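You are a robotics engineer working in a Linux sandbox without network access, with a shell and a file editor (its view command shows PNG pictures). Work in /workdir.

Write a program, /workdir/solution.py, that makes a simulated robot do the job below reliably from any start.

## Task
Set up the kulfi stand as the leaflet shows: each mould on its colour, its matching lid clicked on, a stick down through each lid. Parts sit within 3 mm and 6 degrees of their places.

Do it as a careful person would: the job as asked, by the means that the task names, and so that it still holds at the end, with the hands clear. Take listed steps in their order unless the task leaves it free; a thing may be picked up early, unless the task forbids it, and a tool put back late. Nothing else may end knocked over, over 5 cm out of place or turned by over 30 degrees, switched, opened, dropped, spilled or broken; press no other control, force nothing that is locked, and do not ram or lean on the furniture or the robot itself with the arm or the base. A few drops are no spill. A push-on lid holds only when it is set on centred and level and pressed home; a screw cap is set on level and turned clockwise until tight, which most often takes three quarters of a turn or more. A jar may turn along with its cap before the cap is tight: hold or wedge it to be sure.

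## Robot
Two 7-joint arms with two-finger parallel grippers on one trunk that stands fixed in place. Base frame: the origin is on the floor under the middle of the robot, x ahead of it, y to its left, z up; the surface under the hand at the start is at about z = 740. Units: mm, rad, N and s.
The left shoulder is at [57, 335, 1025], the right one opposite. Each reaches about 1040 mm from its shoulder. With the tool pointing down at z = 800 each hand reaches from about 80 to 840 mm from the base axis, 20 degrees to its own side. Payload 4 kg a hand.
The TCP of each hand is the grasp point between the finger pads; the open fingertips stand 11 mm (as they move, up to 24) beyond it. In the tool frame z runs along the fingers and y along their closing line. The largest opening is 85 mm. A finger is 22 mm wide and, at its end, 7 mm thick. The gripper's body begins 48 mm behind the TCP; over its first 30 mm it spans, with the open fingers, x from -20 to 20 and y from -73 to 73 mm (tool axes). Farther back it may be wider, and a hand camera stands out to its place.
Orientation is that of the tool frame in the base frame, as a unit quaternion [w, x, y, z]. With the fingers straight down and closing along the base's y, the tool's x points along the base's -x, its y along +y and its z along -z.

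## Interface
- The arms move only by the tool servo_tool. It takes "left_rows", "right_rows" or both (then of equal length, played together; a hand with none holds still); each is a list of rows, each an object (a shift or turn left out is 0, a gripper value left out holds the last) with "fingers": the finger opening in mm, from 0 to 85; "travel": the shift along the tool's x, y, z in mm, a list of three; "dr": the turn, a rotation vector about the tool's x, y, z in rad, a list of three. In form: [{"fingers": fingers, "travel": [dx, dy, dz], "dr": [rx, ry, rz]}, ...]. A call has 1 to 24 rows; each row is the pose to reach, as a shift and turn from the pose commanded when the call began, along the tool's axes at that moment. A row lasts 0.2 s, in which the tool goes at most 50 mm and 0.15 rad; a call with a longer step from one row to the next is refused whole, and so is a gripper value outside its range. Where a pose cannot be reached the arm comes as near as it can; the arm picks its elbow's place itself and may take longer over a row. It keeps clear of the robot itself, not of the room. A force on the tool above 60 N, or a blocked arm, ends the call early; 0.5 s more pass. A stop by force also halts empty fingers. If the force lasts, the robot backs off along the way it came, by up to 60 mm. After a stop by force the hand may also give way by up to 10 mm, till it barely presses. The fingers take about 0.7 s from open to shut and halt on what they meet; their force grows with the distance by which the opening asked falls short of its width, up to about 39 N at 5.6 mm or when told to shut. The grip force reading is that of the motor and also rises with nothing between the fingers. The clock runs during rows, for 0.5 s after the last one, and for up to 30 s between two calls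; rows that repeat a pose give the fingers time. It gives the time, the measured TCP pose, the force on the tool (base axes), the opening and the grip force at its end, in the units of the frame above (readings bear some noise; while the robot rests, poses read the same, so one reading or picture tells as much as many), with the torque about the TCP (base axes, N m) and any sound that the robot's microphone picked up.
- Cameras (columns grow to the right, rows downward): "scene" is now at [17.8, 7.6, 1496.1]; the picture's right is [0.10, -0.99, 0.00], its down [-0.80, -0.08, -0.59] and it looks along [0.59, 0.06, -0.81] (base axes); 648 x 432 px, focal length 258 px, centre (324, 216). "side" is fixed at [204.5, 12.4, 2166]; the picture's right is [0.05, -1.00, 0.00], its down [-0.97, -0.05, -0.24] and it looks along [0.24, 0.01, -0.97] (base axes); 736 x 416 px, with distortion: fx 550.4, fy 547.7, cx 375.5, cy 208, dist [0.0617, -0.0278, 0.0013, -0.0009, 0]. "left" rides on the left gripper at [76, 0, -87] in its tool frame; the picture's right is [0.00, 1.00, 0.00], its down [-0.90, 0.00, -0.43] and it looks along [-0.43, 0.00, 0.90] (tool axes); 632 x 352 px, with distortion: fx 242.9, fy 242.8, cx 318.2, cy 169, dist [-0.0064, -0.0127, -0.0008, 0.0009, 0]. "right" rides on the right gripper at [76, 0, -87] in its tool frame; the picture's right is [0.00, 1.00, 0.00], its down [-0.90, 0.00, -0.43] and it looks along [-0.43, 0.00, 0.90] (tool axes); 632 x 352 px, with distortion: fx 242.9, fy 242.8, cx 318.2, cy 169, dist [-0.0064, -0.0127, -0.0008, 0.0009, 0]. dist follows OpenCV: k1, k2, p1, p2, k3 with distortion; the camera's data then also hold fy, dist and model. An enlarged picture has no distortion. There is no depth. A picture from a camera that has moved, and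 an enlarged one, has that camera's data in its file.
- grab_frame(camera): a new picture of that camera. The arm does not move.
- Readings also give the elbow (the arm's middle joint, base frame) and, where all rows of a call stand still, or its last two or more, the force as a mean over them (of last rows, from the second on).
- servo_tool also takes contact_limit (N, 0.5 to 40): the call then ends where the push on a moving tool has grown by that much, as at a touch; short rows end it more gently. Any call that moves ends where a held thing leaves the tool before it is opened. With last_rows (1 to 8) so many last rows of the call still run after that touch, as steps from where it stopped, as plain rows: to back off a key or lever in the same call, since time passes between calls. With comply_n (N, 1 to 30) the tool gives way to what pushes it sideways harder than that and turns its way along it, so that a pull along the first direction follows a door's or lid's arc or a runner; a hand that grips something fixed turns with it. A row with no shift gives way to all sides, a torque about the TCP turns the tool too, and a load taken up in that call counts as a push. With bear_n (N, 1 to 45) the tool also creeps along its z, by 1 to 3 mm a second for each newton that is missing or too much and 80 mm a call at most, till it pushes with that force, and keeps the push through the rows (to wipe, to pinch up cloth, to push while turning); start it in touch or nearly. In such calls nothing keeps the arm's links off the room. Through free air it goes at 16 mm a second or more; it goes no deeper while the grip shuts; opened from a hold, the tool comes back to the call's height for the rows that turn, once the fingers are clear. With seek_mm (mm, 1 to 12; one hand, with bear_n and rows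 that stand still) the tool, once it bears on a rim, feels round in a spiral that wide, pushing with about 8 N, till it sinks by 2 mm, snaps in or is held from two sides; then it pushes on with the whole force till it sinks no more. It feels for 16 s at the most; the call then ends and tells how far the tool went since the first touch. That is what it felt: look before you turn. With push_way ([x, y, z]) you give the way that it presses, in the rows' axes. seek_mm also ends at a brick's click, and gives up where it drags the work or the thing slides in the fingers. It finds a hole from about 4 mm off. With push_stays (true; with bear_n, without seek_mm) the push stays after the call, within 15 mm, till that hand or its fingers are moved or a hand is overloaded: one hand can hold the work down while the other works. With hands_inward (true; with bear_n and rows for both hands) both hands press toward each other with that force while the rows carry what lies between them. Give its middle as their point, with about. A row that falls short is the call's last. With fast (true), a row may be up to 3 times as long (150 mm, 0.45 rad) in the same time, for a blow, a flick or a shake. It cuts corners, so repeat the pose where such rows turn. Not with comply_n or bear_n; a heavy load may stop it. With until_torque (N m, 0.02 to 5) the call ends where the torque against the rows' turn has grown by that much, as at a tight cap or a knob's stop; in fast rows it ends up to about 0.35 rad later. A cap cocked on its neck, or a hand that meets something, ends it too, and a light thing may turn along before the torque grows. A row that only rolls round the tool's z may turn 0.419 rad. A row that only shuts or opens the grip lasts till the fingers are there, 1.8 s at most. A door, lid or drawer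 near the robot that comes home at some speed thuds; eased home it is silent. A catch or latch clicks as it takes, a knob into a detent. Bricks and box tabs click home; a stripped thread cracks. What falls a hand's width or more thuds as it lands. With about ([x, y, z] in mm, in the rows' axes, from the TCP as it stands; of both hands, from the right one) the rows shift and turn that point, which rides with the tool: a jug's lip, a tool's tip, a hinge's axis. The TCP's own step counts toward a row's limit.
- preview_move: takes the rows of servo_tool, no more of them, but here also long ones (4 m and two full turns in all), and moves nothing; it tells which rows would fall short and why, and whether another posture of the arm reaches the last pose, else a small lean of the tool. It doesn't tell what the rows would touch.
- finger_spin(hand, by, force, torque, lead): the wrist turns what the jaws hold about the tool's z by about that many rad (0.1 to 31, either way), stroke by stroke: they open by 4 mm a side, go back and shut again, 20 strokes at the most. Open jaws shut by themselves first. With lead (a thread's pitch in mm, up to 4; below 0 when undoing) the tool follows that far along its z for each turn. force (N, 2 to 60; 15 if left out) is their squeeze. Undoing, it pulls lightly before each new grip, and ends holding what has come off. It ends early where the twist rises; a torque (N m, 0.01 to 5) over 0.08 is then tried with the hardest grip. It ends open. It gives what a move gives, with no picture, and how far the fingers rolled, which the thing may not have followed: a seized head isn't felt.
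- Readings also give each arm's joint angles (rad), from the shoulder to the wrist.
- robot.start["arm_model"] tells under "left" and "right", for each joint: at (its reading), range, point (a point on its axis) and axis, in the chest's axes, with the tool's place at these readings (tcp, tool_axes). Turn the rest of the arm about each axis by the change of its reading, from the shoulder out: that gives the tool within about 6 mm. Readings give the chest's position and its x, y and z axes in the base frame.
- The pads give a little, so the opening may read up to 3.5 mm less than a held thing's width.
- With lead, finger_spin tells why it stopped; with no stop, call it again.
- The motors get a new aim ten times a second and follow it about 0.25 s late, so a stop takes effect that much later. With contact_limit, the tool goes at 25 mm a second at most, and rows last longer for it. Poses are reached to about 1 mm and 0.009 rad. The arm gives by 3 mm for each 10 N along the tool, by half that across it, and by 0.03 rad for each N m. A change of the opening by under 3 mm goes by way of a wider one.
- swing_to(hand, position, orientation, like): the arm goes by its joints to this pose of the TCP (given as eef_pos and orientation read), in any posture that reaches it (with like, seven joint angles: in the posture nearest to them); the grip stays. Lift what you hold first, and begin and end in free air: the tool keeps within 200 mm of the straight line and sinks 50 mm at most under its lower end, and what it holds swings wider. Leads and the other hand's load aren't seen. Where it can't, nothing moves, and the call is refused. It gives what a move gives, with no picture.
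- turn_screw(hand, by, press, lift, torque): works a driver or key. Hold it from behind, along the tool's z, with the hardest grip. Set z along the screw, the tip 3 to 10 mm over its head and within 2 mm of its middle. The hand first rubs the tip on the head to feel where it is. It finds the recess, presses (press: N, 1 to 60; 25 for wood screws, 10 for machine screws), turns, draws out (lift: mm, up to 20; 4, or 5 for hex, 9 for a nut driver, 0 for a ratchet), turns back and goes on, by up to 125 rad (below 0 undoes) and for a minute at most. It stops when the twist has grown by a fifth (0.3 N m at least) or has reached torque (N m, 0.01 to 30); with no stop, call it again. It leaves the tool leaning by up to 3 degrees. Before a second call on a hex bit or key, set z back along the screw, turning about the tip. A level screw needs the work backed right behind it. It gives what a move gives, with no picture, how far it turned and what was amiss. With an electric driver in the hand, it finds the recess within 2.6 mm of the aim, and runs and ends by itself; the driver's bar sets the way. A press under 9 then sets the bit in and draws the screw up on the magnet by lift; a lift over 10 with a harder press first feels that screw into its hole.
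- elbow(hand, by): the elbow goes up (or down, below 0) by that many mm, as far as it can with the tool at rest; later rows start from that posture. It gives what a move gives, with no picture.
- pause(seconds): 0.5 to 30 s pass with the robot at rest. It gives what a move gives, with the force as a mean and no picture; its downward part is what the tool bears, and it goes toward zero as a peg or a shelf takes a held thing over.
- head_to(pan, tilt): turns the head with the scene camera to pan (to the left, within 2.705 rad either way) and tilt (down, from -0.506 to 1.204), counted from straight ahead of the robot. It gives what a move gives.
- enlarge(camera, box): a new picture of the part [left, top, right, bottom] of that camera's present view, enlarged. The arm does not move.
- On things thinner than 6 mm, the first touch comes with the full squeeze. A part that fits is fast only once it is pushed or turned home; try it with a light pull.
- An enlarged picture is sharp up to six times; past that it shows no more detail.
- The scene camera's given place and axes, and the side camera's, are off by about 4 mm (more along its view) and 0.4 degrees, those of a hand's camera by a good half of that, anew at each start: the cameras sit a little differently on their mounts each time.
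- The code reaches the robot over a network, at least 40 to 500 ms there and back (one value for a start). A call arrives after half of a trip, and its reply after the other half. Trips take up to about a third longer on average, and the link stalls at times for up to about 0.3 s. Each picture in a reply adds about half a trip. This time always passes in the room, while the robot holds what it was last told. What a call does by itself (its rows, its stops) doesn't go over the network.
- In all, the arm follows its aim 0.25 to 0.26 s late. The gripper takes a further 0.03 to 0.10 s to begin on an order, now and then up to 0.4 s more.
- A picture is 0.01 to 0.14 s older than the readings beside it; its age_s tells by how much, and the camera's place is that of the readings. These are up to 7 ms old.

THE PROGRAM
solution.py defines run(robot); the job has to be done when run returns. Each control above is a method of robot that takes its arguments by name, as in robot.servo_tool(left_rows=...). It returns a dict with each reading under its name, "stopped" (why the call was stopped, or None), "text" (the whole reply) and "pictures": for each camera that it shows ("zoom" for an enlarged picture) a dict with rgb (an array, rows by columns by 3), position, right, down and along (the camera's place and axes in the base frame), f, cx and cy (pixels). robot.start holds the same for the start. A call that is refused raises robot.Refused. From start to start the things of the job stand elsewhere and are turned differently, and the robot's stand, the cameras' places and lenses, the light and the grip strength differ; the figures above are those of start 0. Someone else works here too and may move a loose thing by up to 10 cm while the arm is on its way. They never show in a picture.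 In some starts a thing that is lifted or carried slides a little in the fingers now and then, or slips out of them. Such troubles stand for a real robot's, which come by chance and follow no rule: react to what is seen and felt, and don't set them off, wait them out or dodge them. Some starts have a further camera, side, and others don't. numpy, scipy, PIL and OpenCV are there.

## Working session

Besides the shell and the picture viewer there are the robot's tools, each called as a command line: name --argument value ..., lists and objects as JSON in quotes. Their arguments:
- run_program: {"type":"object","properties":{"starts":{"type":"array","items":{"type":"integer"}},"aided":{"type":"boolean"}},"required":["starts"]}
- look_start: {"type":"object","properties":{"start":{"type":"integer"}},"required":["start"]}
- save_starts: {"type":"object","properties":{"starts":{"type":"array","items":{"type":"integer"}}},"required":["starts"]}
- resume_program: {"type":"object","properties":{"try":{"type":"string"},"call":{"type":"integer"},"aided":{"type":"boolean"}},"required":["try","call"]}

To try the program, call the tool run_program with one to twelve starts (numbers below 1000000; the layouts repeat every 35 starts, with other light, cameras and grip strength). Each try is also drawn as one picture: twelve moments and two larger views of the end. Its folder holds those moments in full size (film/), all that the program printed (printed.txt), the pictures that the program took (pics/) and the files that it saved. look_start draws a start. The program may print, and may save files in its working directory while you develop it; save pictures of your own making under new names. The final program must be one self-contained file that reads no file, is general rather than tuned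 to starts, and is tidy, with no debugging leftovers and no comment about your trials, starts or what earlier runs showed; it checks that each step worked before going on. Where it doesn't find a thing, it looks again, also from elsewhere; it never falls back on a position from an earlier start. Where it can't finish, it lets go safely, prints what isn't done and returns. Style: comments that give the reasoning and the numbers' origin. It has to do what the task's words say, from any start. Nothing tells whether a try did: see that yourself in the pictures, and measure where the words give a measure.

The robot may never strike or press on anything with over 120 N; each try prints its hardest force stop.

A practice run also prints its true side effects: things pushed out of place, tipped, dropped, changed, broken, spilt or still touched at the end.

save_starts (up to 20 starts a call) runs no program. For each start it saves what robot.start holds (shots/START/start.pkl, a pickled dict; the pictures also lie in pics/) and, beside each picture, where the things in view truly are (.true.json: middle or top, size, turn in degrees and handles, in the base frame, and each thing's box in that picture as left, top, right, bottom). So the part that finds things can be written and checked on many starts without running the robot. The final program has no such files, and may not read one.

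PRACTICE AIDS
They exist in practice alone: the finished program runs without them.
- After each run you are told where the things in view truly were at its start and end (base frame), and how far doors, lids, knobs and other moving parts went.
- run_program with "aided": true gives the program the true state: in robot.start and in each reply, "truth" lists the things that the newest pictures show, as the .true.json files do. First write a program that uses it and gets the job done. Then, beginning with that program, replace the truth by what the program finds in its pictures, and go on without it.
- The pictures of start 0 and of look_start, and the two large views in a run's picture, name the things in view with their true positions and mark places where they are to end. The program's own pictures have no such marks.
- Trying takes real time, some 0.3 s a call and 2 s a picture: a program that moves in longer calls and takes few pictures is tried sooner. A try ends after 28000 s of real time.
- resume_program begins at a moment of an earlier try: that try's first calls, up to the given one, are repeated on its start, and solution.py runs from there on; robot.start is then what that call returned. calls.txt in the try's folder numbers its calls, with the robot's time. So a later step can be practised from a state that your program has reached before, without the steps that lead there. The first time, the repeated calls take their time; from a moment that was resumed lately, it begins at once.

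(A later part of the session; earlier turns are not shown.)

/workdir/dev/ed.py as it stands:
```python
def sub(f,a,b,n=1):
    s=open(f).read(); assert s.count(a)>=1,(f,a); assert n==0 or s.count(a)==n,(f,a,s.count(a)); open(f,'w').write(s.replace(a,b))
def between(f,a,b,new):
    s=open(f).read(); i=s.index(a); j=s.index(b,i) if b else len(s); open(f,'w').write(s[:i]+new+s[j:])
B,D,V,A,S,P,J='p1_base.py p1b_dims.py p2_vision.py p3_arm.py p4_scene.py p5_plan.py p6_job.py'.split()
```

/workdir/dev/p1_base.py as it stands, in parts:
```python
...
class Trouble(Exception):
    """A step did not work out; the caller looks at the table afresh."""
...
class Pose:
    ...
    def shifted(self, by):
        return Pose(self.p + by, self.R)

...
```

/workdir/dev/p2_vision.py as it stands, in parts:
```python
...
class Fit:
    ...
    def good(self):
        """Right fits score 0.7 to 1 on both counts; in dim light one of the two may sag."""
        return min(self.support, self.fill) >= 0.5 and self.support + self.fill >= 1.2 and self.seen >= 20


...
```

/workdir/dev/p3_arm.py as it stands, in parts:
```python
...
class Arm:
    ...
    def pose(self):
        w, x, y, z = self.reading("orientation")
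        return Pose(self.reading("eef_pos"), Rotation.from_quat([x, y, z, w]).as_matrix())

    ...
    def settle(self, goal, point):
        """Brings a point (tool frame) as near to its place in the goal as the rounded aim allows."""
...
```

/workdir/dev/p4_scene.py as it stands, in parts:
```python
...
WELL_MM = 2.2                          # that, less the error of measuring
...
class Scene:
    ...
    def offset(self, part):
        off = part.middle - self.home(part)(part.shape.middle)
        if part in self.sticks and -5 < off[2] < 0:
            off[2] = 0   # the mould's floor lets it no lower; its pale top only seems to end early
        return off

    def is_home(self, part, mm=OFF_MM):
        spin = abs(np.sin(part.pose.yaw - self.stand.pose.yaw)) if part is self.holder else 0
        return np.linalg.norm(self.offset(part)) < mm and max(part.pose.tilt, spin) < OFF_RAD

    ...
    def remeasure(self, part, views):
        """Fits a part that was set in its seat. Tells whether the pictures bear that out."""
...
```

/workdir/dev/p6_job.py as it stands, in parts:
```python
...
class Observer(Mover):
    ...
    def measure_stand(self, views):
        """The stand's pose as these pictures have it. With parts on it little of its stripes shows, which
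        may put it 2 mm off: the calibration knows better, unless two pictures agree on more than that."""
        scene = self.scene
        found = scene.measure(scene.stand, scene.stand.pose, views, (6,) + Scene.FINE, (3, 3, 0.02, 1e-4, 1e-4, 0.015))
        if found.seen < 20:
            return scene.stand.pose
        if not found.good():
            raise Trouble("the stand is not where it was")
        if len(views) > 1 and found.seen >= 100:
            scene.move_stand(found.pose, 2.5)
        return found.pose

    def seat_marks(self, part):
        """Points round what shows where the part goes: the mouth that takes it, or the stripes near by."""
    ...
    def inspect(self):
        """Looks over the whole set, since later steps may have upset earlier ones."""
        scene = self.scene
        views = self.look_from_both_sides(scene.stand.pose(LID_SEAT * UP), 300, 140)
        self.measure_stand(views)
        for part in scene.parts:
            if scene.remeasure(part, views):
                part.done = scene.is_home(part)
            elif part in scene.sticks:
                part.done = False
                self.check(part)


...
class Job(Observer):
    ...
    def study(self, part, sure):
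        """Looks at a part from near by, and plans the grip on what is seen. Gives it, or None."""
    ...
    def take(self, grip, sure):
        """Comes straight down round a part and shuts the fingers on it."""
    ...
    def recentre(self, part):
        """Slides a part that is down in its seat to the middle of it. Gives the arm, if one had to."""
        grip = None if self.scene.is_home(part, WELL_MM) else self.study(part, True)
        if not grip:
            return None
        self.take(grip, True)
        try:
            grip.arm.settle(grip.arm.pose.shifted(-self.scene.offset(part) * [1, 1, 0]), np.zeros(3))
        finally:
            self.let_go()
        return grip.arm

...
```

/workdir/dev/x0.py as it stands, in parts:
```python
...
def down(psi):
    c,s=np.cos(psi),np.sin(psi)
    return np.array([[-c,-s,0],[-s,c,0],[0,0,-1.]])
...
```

```bash
cd /workdir/dev; python3 - <<'E'
from ed import *
sub(J,'''        """Looks over the whole set, since later steps may have upset earlier ones."""
''','''        """Looks over the whole set, since later steps may have upset earlier ones.
        The moulds are hidden by now; but each is fast to its lid, and together they hold the holder down."""
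''')
sub(J,'''        for part in scene.parts:
            if scene.remeasure(part, views):
''','''        for part in scene.lids + scene.sticks:
            if scene.remeasure(part, views):
''')
sub(J,'''        if not found.good():
            raise Trouble(f"the {base.name} is not where it was")
        base.pose, home = found.pose, scene.home(part)
''','''        if not found.good():
            if self.held.troubles:   # the stand has been looked at afresh, so it is not that which has moved
                base.done, base.astray = False, base.middle
            raise Trouble(f"the {base.name} is not where it was")
        base.pose, base.done, base.astray = found.pose, True, None
        home = scene.home(part)
''')
sub(J,'''        grip = None if self.scene.is_home(part, WELL_MM) else self.study(part, True)
''','''        slides = self.scene.is_home(part, 5) and not self.scene.is_home(part, WELL_MM)
        grip = slides and self.study(part, True)
''')
sub(J,'''        self.take(grip, True)
        try:
            grip.arm.settle(grip.arm.pose.shifted(-self.scene.offset(part) * [1, 1, 0]), np.zeros(3))
''','''        self.take(grip, True)
        try:
            # Its hole in the holder leaves it 1.5 mm each way.
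            shift = -self.scene.offset(part).clip(-3, 3) * [1, 1, 0]
            grip.arm.settle(grip.arm.pose.shifted(shift), np.zeros(3))
''')
E
grep -n "def attend_to" -A24 p6_job.py
```

```text
566:    def attend_to(self, part):
567-        """Takes a part one stage on: into the open, to the table to be gripped anew, or to its seat."""
568-        scene = self.scene
569-        if not self.held:
570-            sure = not part.pose or part.astray is not None
571-            if sure:
572-                self.search(part)
573-            if part.clicked or (part not in scene.lids and scene.is_home(part, 5) and abs(scene.offset(part)[2]) < 2.5):
574-                return self.check(part, None if part in scene.sticks else self.recentre(part))
575-            self.fetch(part, sure)
576-        grip = self.held
577-        if not grip:
578-            return None
579-        if grip.troubles >= 2:
580-            grip.troubles = 0
581-            if not plan_detour(scene, self.arms, [grip]):
582-                plan_detour(scene, self.arms, [grip], onward=False)
583-        if grip.wayside:
584-            return self.lay_aside()
585-        self.deliver()
586-        self.check(part, grip.arm)
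587-
588-    def steady(self):
589-        """After a trouble: lets things come to rest, and takes stock of the arms and the load."""
590-        self.rig.call("pause", seconds=1.0)
```

```bash
cd /workdir/dev && ./build.sh final && python3 lint.py && wc -l ../solution.py && cat build.sh
```

```text
2415 ../solution.py
UNUSED 2408 run
2415 ../solution.py
#!/bin/sh
cd /workdir/dev
cat p1_base.py p1b_dims.py p2_vision.py p3_arm.py p4_scene.py p5_plan.py p6_job.py > ../solution.py
[ "$1" = final ] || sed "s/@CHAOS@/$1/" p9_dev.py >> ../solution.py
python3 -m py_compile ../solution.py && wc -l ../solution.py
```

```bash
cd /workdir/dev && cat p6_job.py
```

```text
# ---------------------------------------------------------------------------
# Moving about
# ---------------------------------------------------------------------------

CARRY_OVER = TABLE + BOARD_T + MOULD_H + 15   # clears a mould wherever someone may have put it
SIDES = (1.4, 4.8)   # rolls of the last joint from which a hand camera looks left and right


class Mover:
    def __init__(self, robot):
        self.rig, self.scene = Rig(robot), Scene()
        self.arms = list(self.rig.arms.values())
        self.held = None   # the Grip on the part that is in a hand

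    def points_of(self, arm, opening=None):
        """Points of the hand and of what it holds, in the tool's frame."""
        widths = sorted(round(width) for width in (arm.width, arm.width if opening is None else opening))
        points = list(hand_points(*widths))
        if self.held and self.held.arm is arm:
            points.append(self.held.hold(bulk(self.held.part.shape)))
        return np.concatenate(points)

    def obstacles(self):
        return self.scene.relief([self.held.part] if self.held else [])

    def clear_of_things(self, arm, pose, opening=None, gap=8):
        """The pose, raised until hand and load are above everything, and leaned into reach."""
        points, relief = self.points_of(arm, opening), self.obstacles()
        for _ in range(4):
            pose = arm.within_reach(pose)
            pose = pose.raised(max(0.0, relief.lift(pose(points), gap) + gap))
        return pose

    def travel(self, arm, goal, opening=None):
        """Up as far as things call for, across, and straight down."""
        if arm.stuck or arm.is_flipped:
            arm.take_rest_posture()
        points, relief, start = self.points_of(arm, opening), self.obstacles(), arm.aim
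        far = (np.linalg.norm((goal.p - start.p)[:2]) > 100
               or np.linalg.norm(rotvec_of(start.R.T @ goal.R)) > 0.6)
        # Fast moves cut corners and lag, so long ones get more room.
        margin, gap, floor = (24, 18, CARRY_OVER) if far else (6, 3, TABLE)
        height = 0.0
        for _ in range(4):
            up, over = (arm.within_reach(end.raised(height - end.p[2])) if height > end.p[2] + 0.5 else end
                        for end in (start, goal))
            stops = arm.route(up, over) if far else [up, over]
            for pose in [up] + [pose for leg in zip(stops, stops[1:]) for pose in arm.path(*leg, 15)]:
                short = max(relief.lift(pose(points), margin) + gap, floor - pose(points)[:, 2].min())
                if short > 0:
                    height = max(height, pose.p[2] + short + 1)
        if up is not start:
            arm.go(up)
        for stop in stops[1:]:
            arm.go(stop, fingers=opening)
        if over is not goal:
            arm.go(goal, step=30)

    def park(self, arm):
        if not arm.is_at(arm.rest):
            self.travel(arm, arm.rest)
            if abs(arm.reading("joint angles")[2]) > 1.5:   # the shoulder has flipped over its top
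                arm.take_rest_posture()

    def give_way_to(self, arm):
        """Only one arm is over the table at a time."""
        for other in self.arms:
            if other is not arm:
                self.park(other)

    def face(self, arm, point, R, distance):
        """Brings the hand camera this far from a point, looking straight at it, with about these tool axes."""
        opening = None if self.held and self.held.arm is arm else 85
        ahead = self.rig.mounts[arm.name](distance * UP)
        for _ in range(3):
            pose = arm.within_reach(Pose(point - R @ ahead, R))
            R = pose.R
        self.give_way_to(arm)
        self.travel(arm, self.clear_of_things(arm, pose, opening, 14), opening)

    def face_from(self, arm, point, roll, distance, lean=0.0):
        """As face(), with the last joint at about this roll, and the fingers leaning away from the robot."""
        outward = unit((point - arm.shoulder) * [1, 1, 0])
        R = turn(lean * np.cross(outward, UP)) @ pointing_down(np.arctan2(outward[1], outward[0]) + roll)
        self.face(arm, point, R, distance)

    def nearest_arm(self, point):
        return min(self.arms, key=lambda arm: np.linalg.norm(point - arm.shoulder))


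# ---------------------------------------------------------------------------
# Looking
# ---------------------------------------------------------------------------

class Observer(Mover):
    def shoot(self, camera, around=None):
        view = self.rig.shoot(camera, around)
        for board in self.scene.boards:
            for block in board.blocks():
                view.paint(view.wooden, block, 1, 2.0)
        return view

    def overview(self):
        """The scene camera's whole picture and three enlarged parts, with the arms out of the way."""
        for arm in self.arms:
            self.park(arm)
        views = [self.shoot("scene")]
        if views[0].camera.table is None:
            views[0].learn_table()
        return views + [self.shoot("scene", box((580,), (y - 340, y + 340), (TABLE,))) for y in (-300, 0, 300)]

    def look_from_both_sides(self, spot, distance, radius, arm=None):
        """Two close-ups of what is within the radius of a spot, some 50 degrees apart."""
        arm, views = arm or self.nearest_arm(spot), []
        roll = arm.posture(arm.aim.p, arm.aim.R)[3]
        for side in sorted(SIDES, key=lambda side: abs(side - roll)):
            self.face_from(arm, spot, side, distance)
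            views.append(self.shoot(arm.name, lathe((-25, radius), (25, radius), n=12, at=spot)))
        if views[0].camera.table is None:
            views[0].learn_table()
        return views

    def survey(self, views=None):
        """Finds all that is loose and rests plainly; the scene camera is too far away to judge the rest.
        Gives what it misses."""
        scene = self.scene
        loose = [thing for thing in scene.things if not thing.done and not thing.clicked
                 and scene.rests_plainly(thing) and not (self.held and thing is self.held.part)]
        missing = scene.survey(views or self.overview(), loose)
        for thing in missing:
            if thing in scene.parts and thing.pose:
                thing.lose()
        return missing

    def take_stock(self):
        """A fresh look at the table, and a closer one at the stand if that seems to have gone elsewhere."""
        stand, pose = self.scene.stand, self.scene.stand.pose
        if (stand in self.survey() or stand.pose is not pose) and stand.misses < 2:
            self.search(stand)

    def look_for(self, thing, spot):
        """The thing's pose if it is near this spot, else None."""
        scene, radius = self.scene, 190
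        spot = nearest_handy([*spot[:2], TABLE + 40])
        views = self.look_from_both_sides(spot, 330, radius)
        if thing in scene.parts:
            return scene.locate_freely(thing, views, spot, radius)
        return scene.locate(thing, views, [other for other in scene.things if other.pose and other is not thing])

    def search(self, thing):
        """Looks with a hand camera: where the thing seems to be, where it went astray, and then all over."""
        scene, visited = self.scene, []
        spots = [thing.pose and thing.middle, thing.astray, scene.stand.pose and scene.stand.middle]
        sweep = [(x, y) for k, y in enumerate((-480, -160, 160, 480)) for x in (400, 700)[::(-1) ** k]]
        for spot in [np.array(spot[:2], float) for spot in spots + sweep if spot is not None]:
            if any(np.linalg.norm(spot - other) < 60 for other in visited):
                continue
            visited.append(spot)
            pose = self.look_for(thing, spot)
            if pose and np.linalg.norm(pose(thing.shape.middle)[:2] - spot) > 130:
                pose = self.look_for(thing, pose(thing.shape.middle))   # it was only at the pictures' edge
            if pose and thing is scene.stand:
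                return scene.move_stand(pose, 1)
            if pose:
                thing.pose, thing.astray = pose, None
                if thing in scene.sticks and scene.rests_plainly(thing):
                    thing.pose = scene.grounded(thing, pose)
                return
        thing.misses += 1
        raise Trouble(f"the {thing.name} is not to be seen")

    def calibrate(self, arm):
        """A camera's mounting error turns with the hand and the stand doesn't: opposite views part the two.
        Near and far views part the error's shift from its turn."""
        scene, camera, views = self.scene, self.rig.cameras[arm.name], []
        stations = [(SIDES[0], 290, 0), (SIDES[0], 165, 0), (np.pi, 280, 0.45), (SIDES[1], 165, 0), (SIDES[1], 290, 0)]
        for station in stations[::arm.side]:
            self.face_from(arm, scene.stand.pose.p, *station)
            views.append(self.shoot(arm.name, scene.stand.pose(lathe((0, 165), n=16))))
        views[0].learn_table()
        camera.error = np.zeros(6)
        guess = scene.locate(scene.stand, views[:1], []) or scene.stand.pose
        found = scene.measure(scene.stand, guess, views, (9, 6, 4, 2, 1, 1), FLAT,
                              calibrate=(camera, (3, 3, 3, 0.006, 0.006, 0.006)))   # as the cameras are specified
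        if found.support < 0.75:
            raise Trouble(f"the {arm.name} camera does not see the stand where it was")
        camera.error = found.error
        return found.pose

    def prepare(self):
        """Finds the things and learns the cameras' errors from the stand."""
        scene = self.scene
        views = self.overview()
        self.survey(views)
        for thing in [scene.stand] + scene.boards:
            if not thing.pose and not thing.misses:
                self.search(thing)
        if not scene.stand.pose:
            self.search(scene.stand)
        scene.stand.pose = first = self.calibrate(self.arms[1])
        second = self.calibrate(self.arms[0])
        scene.stand.pose = level((first.p + second.p) / 2, first.yaw + wrap(second.yaw - first.yaw) / 2)
        # The stand's place is now known better than the scene camera's own.
        camera = self.rig.cameras["scene"]
        camera.error = scene.measure(scene.stand, scene.stand.pose, views[1:], Scene.UNCALIBRATED,
                                     (0.3, 0.3, 0.01, 1e-4, 1e-4, 0.002),
                                     calibrate=(camera, (4, 4, 6, 0.007, 0.007, 0.007))).error
        self.survey(views)

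    def close_up(self, arm, points, margin=12):
        return self.shoot(arm.name, np.r_[points - margin, points + margin])

    def look_closely(self, arm, part, sure):
        """Measures a loose part, and what is near it, from the hand that is over it.

        sure: a search has just found it, which counts for more than one poor picture."""
        scene = self.scene
        wide = self.shoot(arm.name)
        found = scene.measure_closely(part, [self.close_up(arm, part.body)])
        if found.good():
            part.pose = found.pose
        elif not sure:
            part.lose()
            raise Trouble(f"the {part.name} is not where it was")
        for other in scene.moulds + scene.lids:
            if (other is not part and other.pose and scene.rests_plainly(other)
                    and np.linalg.norm(other.middle - part.middle) < 130):
                found = scene.find_near(other, other.pose, [wide])
                if found.good():
                    other.pose = found.pose
        if part.tries <= 2 and scene.shows_stranger(wide, part.middle):
            raise Trouble(f"something new has come near the {part.name}")

    def last_look(self, arm, part, sure):
        """Just before the fingers come down: is it still there? Gives how far it is from where it was seen."""
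        found = self.scene.measure(part, part.pose, [self.close_up(arm, part.body)], Scene.FINE,
                                   (2, 2, 0.3, 0.01, 0.01, 0.01))
        if found.good():
            return (found.pose(part.shape.middle) - part.middle) * [1, 1, 0]
        if found.seen >= 20 and not sure:
            part.lose()
            raise Trouble(f"the {part.name} has been moved")
        return np.zeros(3)

    def follow_load(self):
        """Notes where the held part is now, or that the fingers have shut on nothing."""
        if self.held:
            arm, part = self.held.arm, self.held.part
            part.pose = arm.pose * self.held.hold
            if arm.width < 2.4:   # a stick, less what the pads give
                part.lose()
                self.held = None

    def measure_load(self):
        """The fingers centre a part between them; in their plane it may slide and pivot."""
        grip = self.held
        arm, part = grip.arm, grip.part
        self.follow_load()
        if not self.held:
            raise Trouble(f"the {part.name} has slipped out")
        pads = arm.pose * Pose((tip_depth(arm.width) - 8) * UP)
        guesses = [tipped(part.pose, part.pose.inverse()(pads.p), pivot * pads.R[:, 1])
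                   for pivot in (0, 0.12, -0.12, 0.24, -0.24, 0.38, -0.38)]
        sweep = np.concatenate([guess(part.shape.body) for guess in guesses])
        views = [self.close_up(arm, sweep)]
        if part in self.scene.sticks:   # one camera can't tell whether its tip has slid or swung
            views.append(self.shoot("scene", sweep))
        loose_camera = (self.rig.cameras["scene"], (1.2, 1.2, 1.2, 1e-4, 1e-4, 1e-4))   # what calibration leaves
        while views:
            fits = []
            for guess in guesses:
                fits.append(self.scene.measure(part, guess, views, Scene.FROM_NEAR,
                                               (2.5, 1, 2.5 * len(views), 0.02, 0.12, 0.02), pads, loose_camera))
                if fits[0].good() and fits[0].support > 0.85:
                    break
            found = max(fits, key=lambda f: f.support ** 2 * f.seen * (1 + f.fill))
            if found.good():
                part.pose, grip.hold = found.pose, arm.pose.inverse() * found.pose
                return
            views.pop()
        raise Trouble(f"the {part.name} does not sit in the fingers as it did")

    def measure_stand(self, views):
        """The stand's pose as these pictures have it. With parts on it little of its stripes shows, which
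        may put it 2 mm off: the calibration knows better, unless two pictures agree on more than that."""
        scene = self.scene
        found = scene.measure(scene.stand, scene.stand.pose, views, (6,) + Scene.FINE, (3, 3, 0.02, 1e-4, 1e-4, 0.015))
        if found.seen < 20:
            return scene.stand.pose
        if not found.good():
            raise Trouble("the stand is not where it was")
        if len(views) > 1 and found.seen >= 100:
            scene.move_stand(found.pose, 2.5)
        return found.pose

    def seat_marks(self, part):
        """Points round what shows where the part goes: the mouth that takes it, or the stripes near by."""
        scene = self.scene
< truncated lines 301-340 >
...OFF_MM)

    def inspect(self):
        """Looks over the whole set, since later steps may have upset earlier ones.
        The moulds are hidden by now; but each is fast to its lid, and together they hold the holder down."""
        scene = self.scene
        views = self.look_from_both_sides(scene.stand.pose(LID_SEAT * UP), 300, 140)
        self.measure_stand(views)
        for part in scene.lids + scene.sticks:
            if scene.remeasure(part, views):
                part.done = scene.is_home(part)
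            elif part in scene.sticks:
                part.done = False
                self.check(part)


# ---------------------------------------------------------------------------
# The job
# ---------------------------------------------------------------------------

PRESS_N = 19.0      # a lid clicks at 10 to 13 N; the fingers begin to slide on it at 24 N
TRIES = 11          # for each part
# Shifts (x, y in mm, turn in rad) for further goes at a seat: one step of the arm's aim each way.
NUDGES = [(0, 0, 0), (0, 0, 0), (1, 0, 0), (-1, 0, 0), (0, 1, 0), (0, -1, 0), (0, 0, AIM_RAD), (0, 0, -AIM_RAD)]


class Job(Observer):
    # -- Picking up ----------------------------------------------------------

    def study(self, part, sure):
        """Looks at a part from near by, and plans the grip on what is seen. Gives it, or None."""
        sight, seen_by = handling_of(part).sight, None
        for _ in range(3):
            grip = plan_grip(self.scene, self.arms, part, seen_by)
            if seen_by and (not grip or grip.arm is seen_by):
                break
            seen_by = grip.arm if grip else self.nearest_arm(part.middle)
            if grip:
                self.face(seen_by, part.middle, grip.pick.R, sight)
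            else:
                self.face_from(seen_by, part.middle, np.pi, sight)
            self.look_closely(seen_by, part, sure)
        return grip

    def take(self, grip, sure):
        """Comes straight down round a part and shuts the fingers on it."""
        arm, part, handling = grip.arm, grip.part, grip.handling
        points = np.concatenate(hand_points(handling.width, handling.opening))
        above = max(10.0, self.scene.relief().lift(grip.pick(points), 8) + 6)
        self.travel(arm, arm.within_reach(grip.pick.raised(above + 8)), handling.opening)
        arm.go(grip.pick.raised(above))
        pick = grip.pick.shifted(self.last_look(arm, part, sure))
        arm.settle(pick.raised(above), np.zeros(3))
        # A lying stick leaves the fingertips no room to spare, so they feel for what it lies on.
        feel = 3.0 if part in self.scene.sticks and abs(part.pose.axis[2]) < 0.5 else 0.0
        part.botched.append(grip.way)   # until it has proved good
        if arm.sink(pick.p[2] - feel):
            if arm.pose.p[2] > pick.p[2] + 2.5:
                part.lose()
                raise Trouble(f"the fingers met something on their way to the {part.name}")
            if not feel:
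                arm.go(arm.aim.raised(2))
        grip.hold = grip.hold.shifted((pick.p - arm.pose.p) @ pick.R * [1, 0, 1])
        arm.grip(0)
        if abs(arm.width - handling.width) > min(4.5, 0.6 * handling.width):   # the pads give by up to 3.5 mm
            arm.grip(min(85, max(handling.opening, arm.width + 10)))
            arm.go(arm.aim.raised(above), step=12)
            part.lose()
            raise Trouble(f"the fingers closed badly on the {part.name}")
        self.held, part.socket, part.botched = grip, None, []
        self.follow_load()

    def drag(self, part, arm, start, stroke):
        back = drawn_back(start)
        self.give_way_to(arm)
        self.travel(arm, back, 0)
        arm.settle(back, tip_depth(0) * UP)
        if not arm.feel(start.raised(4).p - back.p):
            arm.sink(start.p[2] - 5)
        if np.linalg.norm(arm.pose.p - start.p) < 10:
            arm.stroke(stroke)
            part.pose = part.pose.shifted(stroke)
        part.astray = part.middle
        arm.go(drawn_back(arm.aim), step=10)

    def fetch(self, part, sure):
        """Picks a part up or, if it lies too tight for that, drags it into the open."""
        grip = self.study(part, sure)
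        stuck = (not grip or self.scene.is_roofed(part)) and not self.scene.is_home(part, 15)
        drag = stuck and plan_drag(self.scene, self.arms, part)
        if drag:
            return self.drag(part, *drag)
        if not grip:
            part.astray = part.middle
            raise Trouble(f"there is no way to get at the {part.name}")
        self.take(grip, sure)
        grip.arm.go(grip.arm.aim.raised(rise_to_free(part, part.pose, self.obstacles())), step=10)

    # -- Setting down --------------------------------------------------------

    def tool_for(self, pose, rise, relief):
        """The tool pose that has the held part at this pose."""
        grip = self.held
        _, tool = best_tool_pose(grip.arm, grip.handling, grip.hold, pose, rise, grip.handling.release, relief,
                                 grip.arm.aim.R, spare=False)
        if not tool:
            grip.troubles = 2
            raise Trouble(f"the {grip.part.name} cannot be set down as it is held")
        return tool

    def vantage(self, goal):
        """Where to wait beside the goal: the camera is to see the seat, and the part with little behind it."""
        grip, relief = self.held, self.obstacles()
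        arm, part, handling = grip.arm, grip.part, grip.handling
        marks = self.seat_marks(part)

        def cost(pose):
            frame, load = self.rig.frame_at(arm, pose), pose * grip.hold
            frame.screen([load(part.shape.body)] + [pose(block) for block in screening_blocks(arm.width)], marks, 3)
            hidden = 1 - frame.sees(marks).mean()
            frame.screens = []
            behind = load.p + np.arange(0, 130, 10)[:, None] * unit(load.p - frame.eye)
            return 5 * hidden + (relief.under(behind, 24) - TABLE).mean() / 100 + pose.p[2] / 100

        return min((self.clear_of_things(arm, goal.raised(handling.entry + 8).shifted(shift))
                    for shift in circle(handling.aside, 0, n=12 if handling.aside else 1)), key=cost)

    def line_up(self):
        """Measures part and seat from one place, so that the errors of arm and camera cancel.
        Gives the tool pose that has the part in its seat."""
        arm, part, rise = self.held.arm, self.held.part, self.held.handling.entry + 3
        self.give_way_to(arm)
        self.travel(arm, self.vantage(self.tool_for(self.scene.home(part), rise, relief_for(self.scene, part))))
        self.measure_load()
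        return self.tool_for(self.measure_seat(arm, part), rise, relief_for(self.scene, part))

    def press_home(self, goal):
        """Draws the mould to the middle of its seat by the lid, and presses that on, about 2 N at a time,
        until one step past its click. The arm gives sideways under the load and would tip the mould,
        so the aim steers against that."""
        arm, lid, hold = self.held.arm, self.held.part, self.held.hold
        # About a third of the offset that the pictures show is their own error.
        goal = goal.shifted((self.scene.home(lid).p - goal(hold.p)) * [0.6, 0.6, 0])
        arm.settle(goal, hold.p)
        start = arm.aim
        for _ in range(14):
            clicked = lid.clicked
            drift = whole((arm.pose.p - goal.p) * [1, 1, 0], AIM_MM).clip(-1, 1)
            stop = arm.play([arm.aim.shifted(-drift - 1.5 * UP)] * 2)
            lid.clicked = "snap" in self.rig.heard or "click" in self.rig.heard
            if stop or clicked or arm.force[2] > PRESS_N:
                break
        arm.play([start.raised(-1.5)] * 2)
        return lid.clicked

    def deliver(self):
        """Sets the held part in its seat and lets go."""
        scene, grip = self.scene, self.held
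        arm, part, handling = grip.arm, grip.part, grip.handling
        for x, y, spin in NUDGES:
            goal = self.line_up()
            # What one picture leaves open about a stick's tip lies along the camera's line of sight.
            nudge = pointing_down(lean_and_heading(goal.R)[1]) @ [x * (2.5 if part in scene.sticks else 1), y, 0]
            goal = Pose(goal.p + nudge, turn(spin * UP) @ goal.R)
            above = goal.raised(handling.entry)
            self.travel(arm, above.raised(6))
            arm.go(above)
            arm.settle(above, grip.hold.p)
            self.rig.heard = ""
            arm.sink(goal.p[2] - (12 if part in scene.sticks else 3))
            if arm.pose.p[2] - goal.p[2] < handling.proud and (part not in scene.lids or self.press_home(goal)):
                return self.let_go()
            arm.go(arm.aim.raised(above.p[2] + 4 - arm.aim.p[2]), step=8)
        grip.troubles = 2
        raise Trouble(f"the {part.name} does not go into its seat")

    def lay_aside(self):
        """Puts the held part down on the table."""
        grip = self.held
        arm, goal = grip.arm, self.tool_for(grip.wayside.raised(3), 40, self.obstacles())
        self.give_way_to(arm)
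        self.travel(arm, goal.raised(40))
        arm.sink(goal.p[2] - 9)
        self.let_go()
        grip.part.astray = grip.part.middle   # it may yet roll or topple

    def let_go(self):
        arm, part, handling = self.held.arm, self.held.part, self.held.handling
        part.pose, self.held = arm.pose * self.held.hold, None
        arm.grip(handling.release)
        fingers, _ = hand_points(handling.width, handling.release)
        arm.go(arm.aim.raised(max(10.0, part.body[:, 2].max() + 6 - arm.pose(fingers)[:, 2].min())), step=12)

    def recentre(self, part):
        """Slides a part that is down in its seat to the middle of it. Gives the arm, if one had to."""
        slides = self.scene.is_home(part, 5) and not self.scene.is_home(part, WELL_MM)
        grip = slides and self.study(part, True)
        if not grip:
            return None
        self.take(grip, True)
        try:
            # Its hole in the holder leaves it 1.5 mm each way.
            shift = -self.scene.offset(part).clip(-3, 3) * [1, 1, 0]
            grip.arm.settle(grip.arm.pose.shifted(shift), np.zeros(3))
        finally:
            self.let_go()
        return grip.arm

    # -- The order of things -------------------------------------------------

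    def next_part(self):
        """The easiest of the parts that the leaflet's order allows; None when there is none left to try."""
        scene = self.scene
        if self.held:
            return self.held.part if self.held.part.tries < TRIES + 3 else None
        todo = next((todo for todo in ([part for part in step if not part.done] for step in scene.steps) if todo), [])

        def difficulty(part):
            if not part.pose or part.astray is not None:
                return 40 * part.misses - 20   # it could be in the way anywhere
            grip = plan_direct(scene, self.arms, part, part.pose)
            # A lying part takes a leaning hand, which has most room while the stand is still empty.
            return part.tries + (grip.cost if grip else 9) - 7 * (part.pose.tilt > np.pi / 4)

        return min((part for part in todo if part.tries < TRIES and part.misses < 2), key=difficulty, default=None)

    def attend_to(self, part):
        """Takes a part one stage on: into the open, to the table to be gripped anew, or to its seat."""
        scene = self.scene
        if not self.held:
            sure = not part.pose or part.astray is not None
            if sure:
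                self.search(part)
            if part.clicked or (part not in scene.lids and scene.is_home(part, 5) and abs(scene.offset(part)[2]) < 2.5):
                return self.check(part, None if part in scene.sticks else self.recentre(part))
            self.fetch(part, sure)
        grip = self.held
        if not grip:
            return None
        if grip.troubles >= 2:
            grip.troubles = 0
            if not plan_detour(scene, self.arms, [grip]):
                plan_detour(scene, self.arms, [grip], onward=False)
        if grip.wayside:
            return self.lay_aside()
        self.deliver()
        self.check(part, grip.arm)

    def steady(self):
        """After a trouble: lets things come to rest, and takes stock of the arms and the load."""
        self.rig.call("pause", seconds=1.0)
        for arm in self.arms:
            if not arm.is_at(arm.aim):
                arm.aim = arm.pose
        if self.held and self.held.part.clicked:
            self.let_go()   # lifting it would pull its mould out
        self.follow_load()

    def work(self):
        """Each round begins with a fresh look at the table if the last one met with trouble."""
        for arm in self.arms:
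            arm.take_rest_posture()
        self.rig.call("head_to", pan=0.0, tilt=0.9)
        prepared, inspections, troubles, troubled = False, 0, 0, False
        while troubles < (30 if prepared else 4):
            try:
                if troubled:
                    self.steady()
                    if prepared:
                        self.take_stock()
                    troubled = False
                if not prepared:
                    self.prepare()
                    prepared = True
                part = self.next_part()
                if part:
                    part.tries += 1
                    self.attend_to(part)
                    continue
                if self.held or self.undone() or inspections == 3:
                    return
                inspections += 1
                self.inspect()
                if not self.undone():
                    return
            except Trouble as trouble:
                report(trouble)
                troubles, troubled = troubles + 1, True
                if self.held:
                    self.held.troubles += 1

    def undone(self):
        return [part.name for part in self.scene.parts if not part.done]

    def finish(self):
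        """Puts down whatever is still held, and takes the hands away."""
        for attempt in range(5):
            try:
                self.steady()
                if self.held and attempt < 3 and plan_detour(self.scene, self.arms, [self.held], onward=False):
                    self.lay_aside()
                elif self.held:
                    self.held.arm.sink(TABLE)
                    self.let_go()
                for arm in self.arms:
                    self.park(arm)
                return
            except Trouble as trouble:
                report(trouble)


def report(trouble):
    text = str(trouble) or repr(trouble)
    print(f"{text[0].upper()}{text[1:]}.")


def run(robot):
    job = Job(robot)
    try:
        job.work()
    except Exception as error:   # whatever it was, the hands must still let go and get clear
        report(error)
    job.finish()
    print(f"Not done: {', '.join(job.undone())}." if job.undone() else "The kulfi stand is set up.")
```

```bash
cd /workdir/dev && sed -n 298,345p p6_job.py
```

```text
    def seat_marks(self, part):
        """Points round what shows where the part goes: the mouth that takes it, or the stripes near by."""
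        scene = self.scene
        if part in scene.lids + scene.sticks:
            return part.base.pose(circle(LID_R + 2, MOULD_H if part in scene.lids else LID_H, n=16))
        stripes = [x for x in SEATS if part is scene.holder or abs(x - part.seat.p[0]) < 70]
        return scene.stand.pose(box(np.add.outer(stripes, (-STRIPE_W, STRIPE_W)).ravel(), (-STRIPE_L, STRIPE_L), (0,)))

    def measure_seat(self, arm, part):
        """The pose that the part is to get: by the stand, or by the mouth of the part that takes it."""
        scene, base = self.scene, part.base
        view = self.close_up(arm, self.seat_marks(part))
        if part not in scene.lids + scene.sticks:
            seen = self.measure_stand([view]) * part.seat
            off = seen.p - scene.home(part).p
            # Under the holder little of the stripes shows: a small difference is mostly the picture's.
            return seen if part is scene.holder or np.linalg.norm(off) > 2.5 else seen.shifted(-2 / 3 * off)
        found = scene.measure(base, base.pose, [view], Scene.FINE, (3, 3, 0.3, 0.015, 0.015, 0.1))
        if not found.good():
            if self.held.troubles:   # the stand has been looked at afresh, so it is not that which has moved
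                base.done, base.astray = False, base.middle
            raise Trouble(f"the {base.name} is not where it was")
        base.pose, base.done, base.astray = found.pose, True, None
        home = scene.home(part)
        return home.shifted((base.pose((MOULD_H if part in scene.lids else LID_H) * UP) - home.p) * [1, 1, 0])

    def check(self, part, arm=None):
        """Looks whether a part sits in its place: at a glance from the arm that let it go, in doubt from two sides."""
        scene = self.scene
        home = scene.home(part)
        top = home(part.shape.body).mean(0)
        if arm:
            self.face(arm, top, arm.aim.R, handling_of(part).sight + 25)
            view = self.close_up(arm, home(part.shape.body))
            # From above, the height of a stick's top is uncertain by some 3 mm; the last inspection sees to that.
            part.done = scene.remeasure(part, [view]) and scene.is_home(part, 5 if part in scene.sticks else WELL_MM)
        if not part.done:
            views = self.look_from_both_sides(top, 250, 150 if part is scene.holder else 110, arm)
            self.measure_stand(views)
            if not scene.remeasure(part, views) and not part.clicked:
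                part.lose()
                raise Trouble(f"the {part.name} is not in its seat")
            part.done = scene.is_home(part, WELL_MM if part.tries < 3 and part not in scene.sticks else OFF_MM)

    def inspect(self):
        """Looks over the whole set, since later steps may have upset earlier ones.
        The moulds are hidden by now; but each is fast to its lid, and together they hold the holder down."""
        scene = self.scene
```

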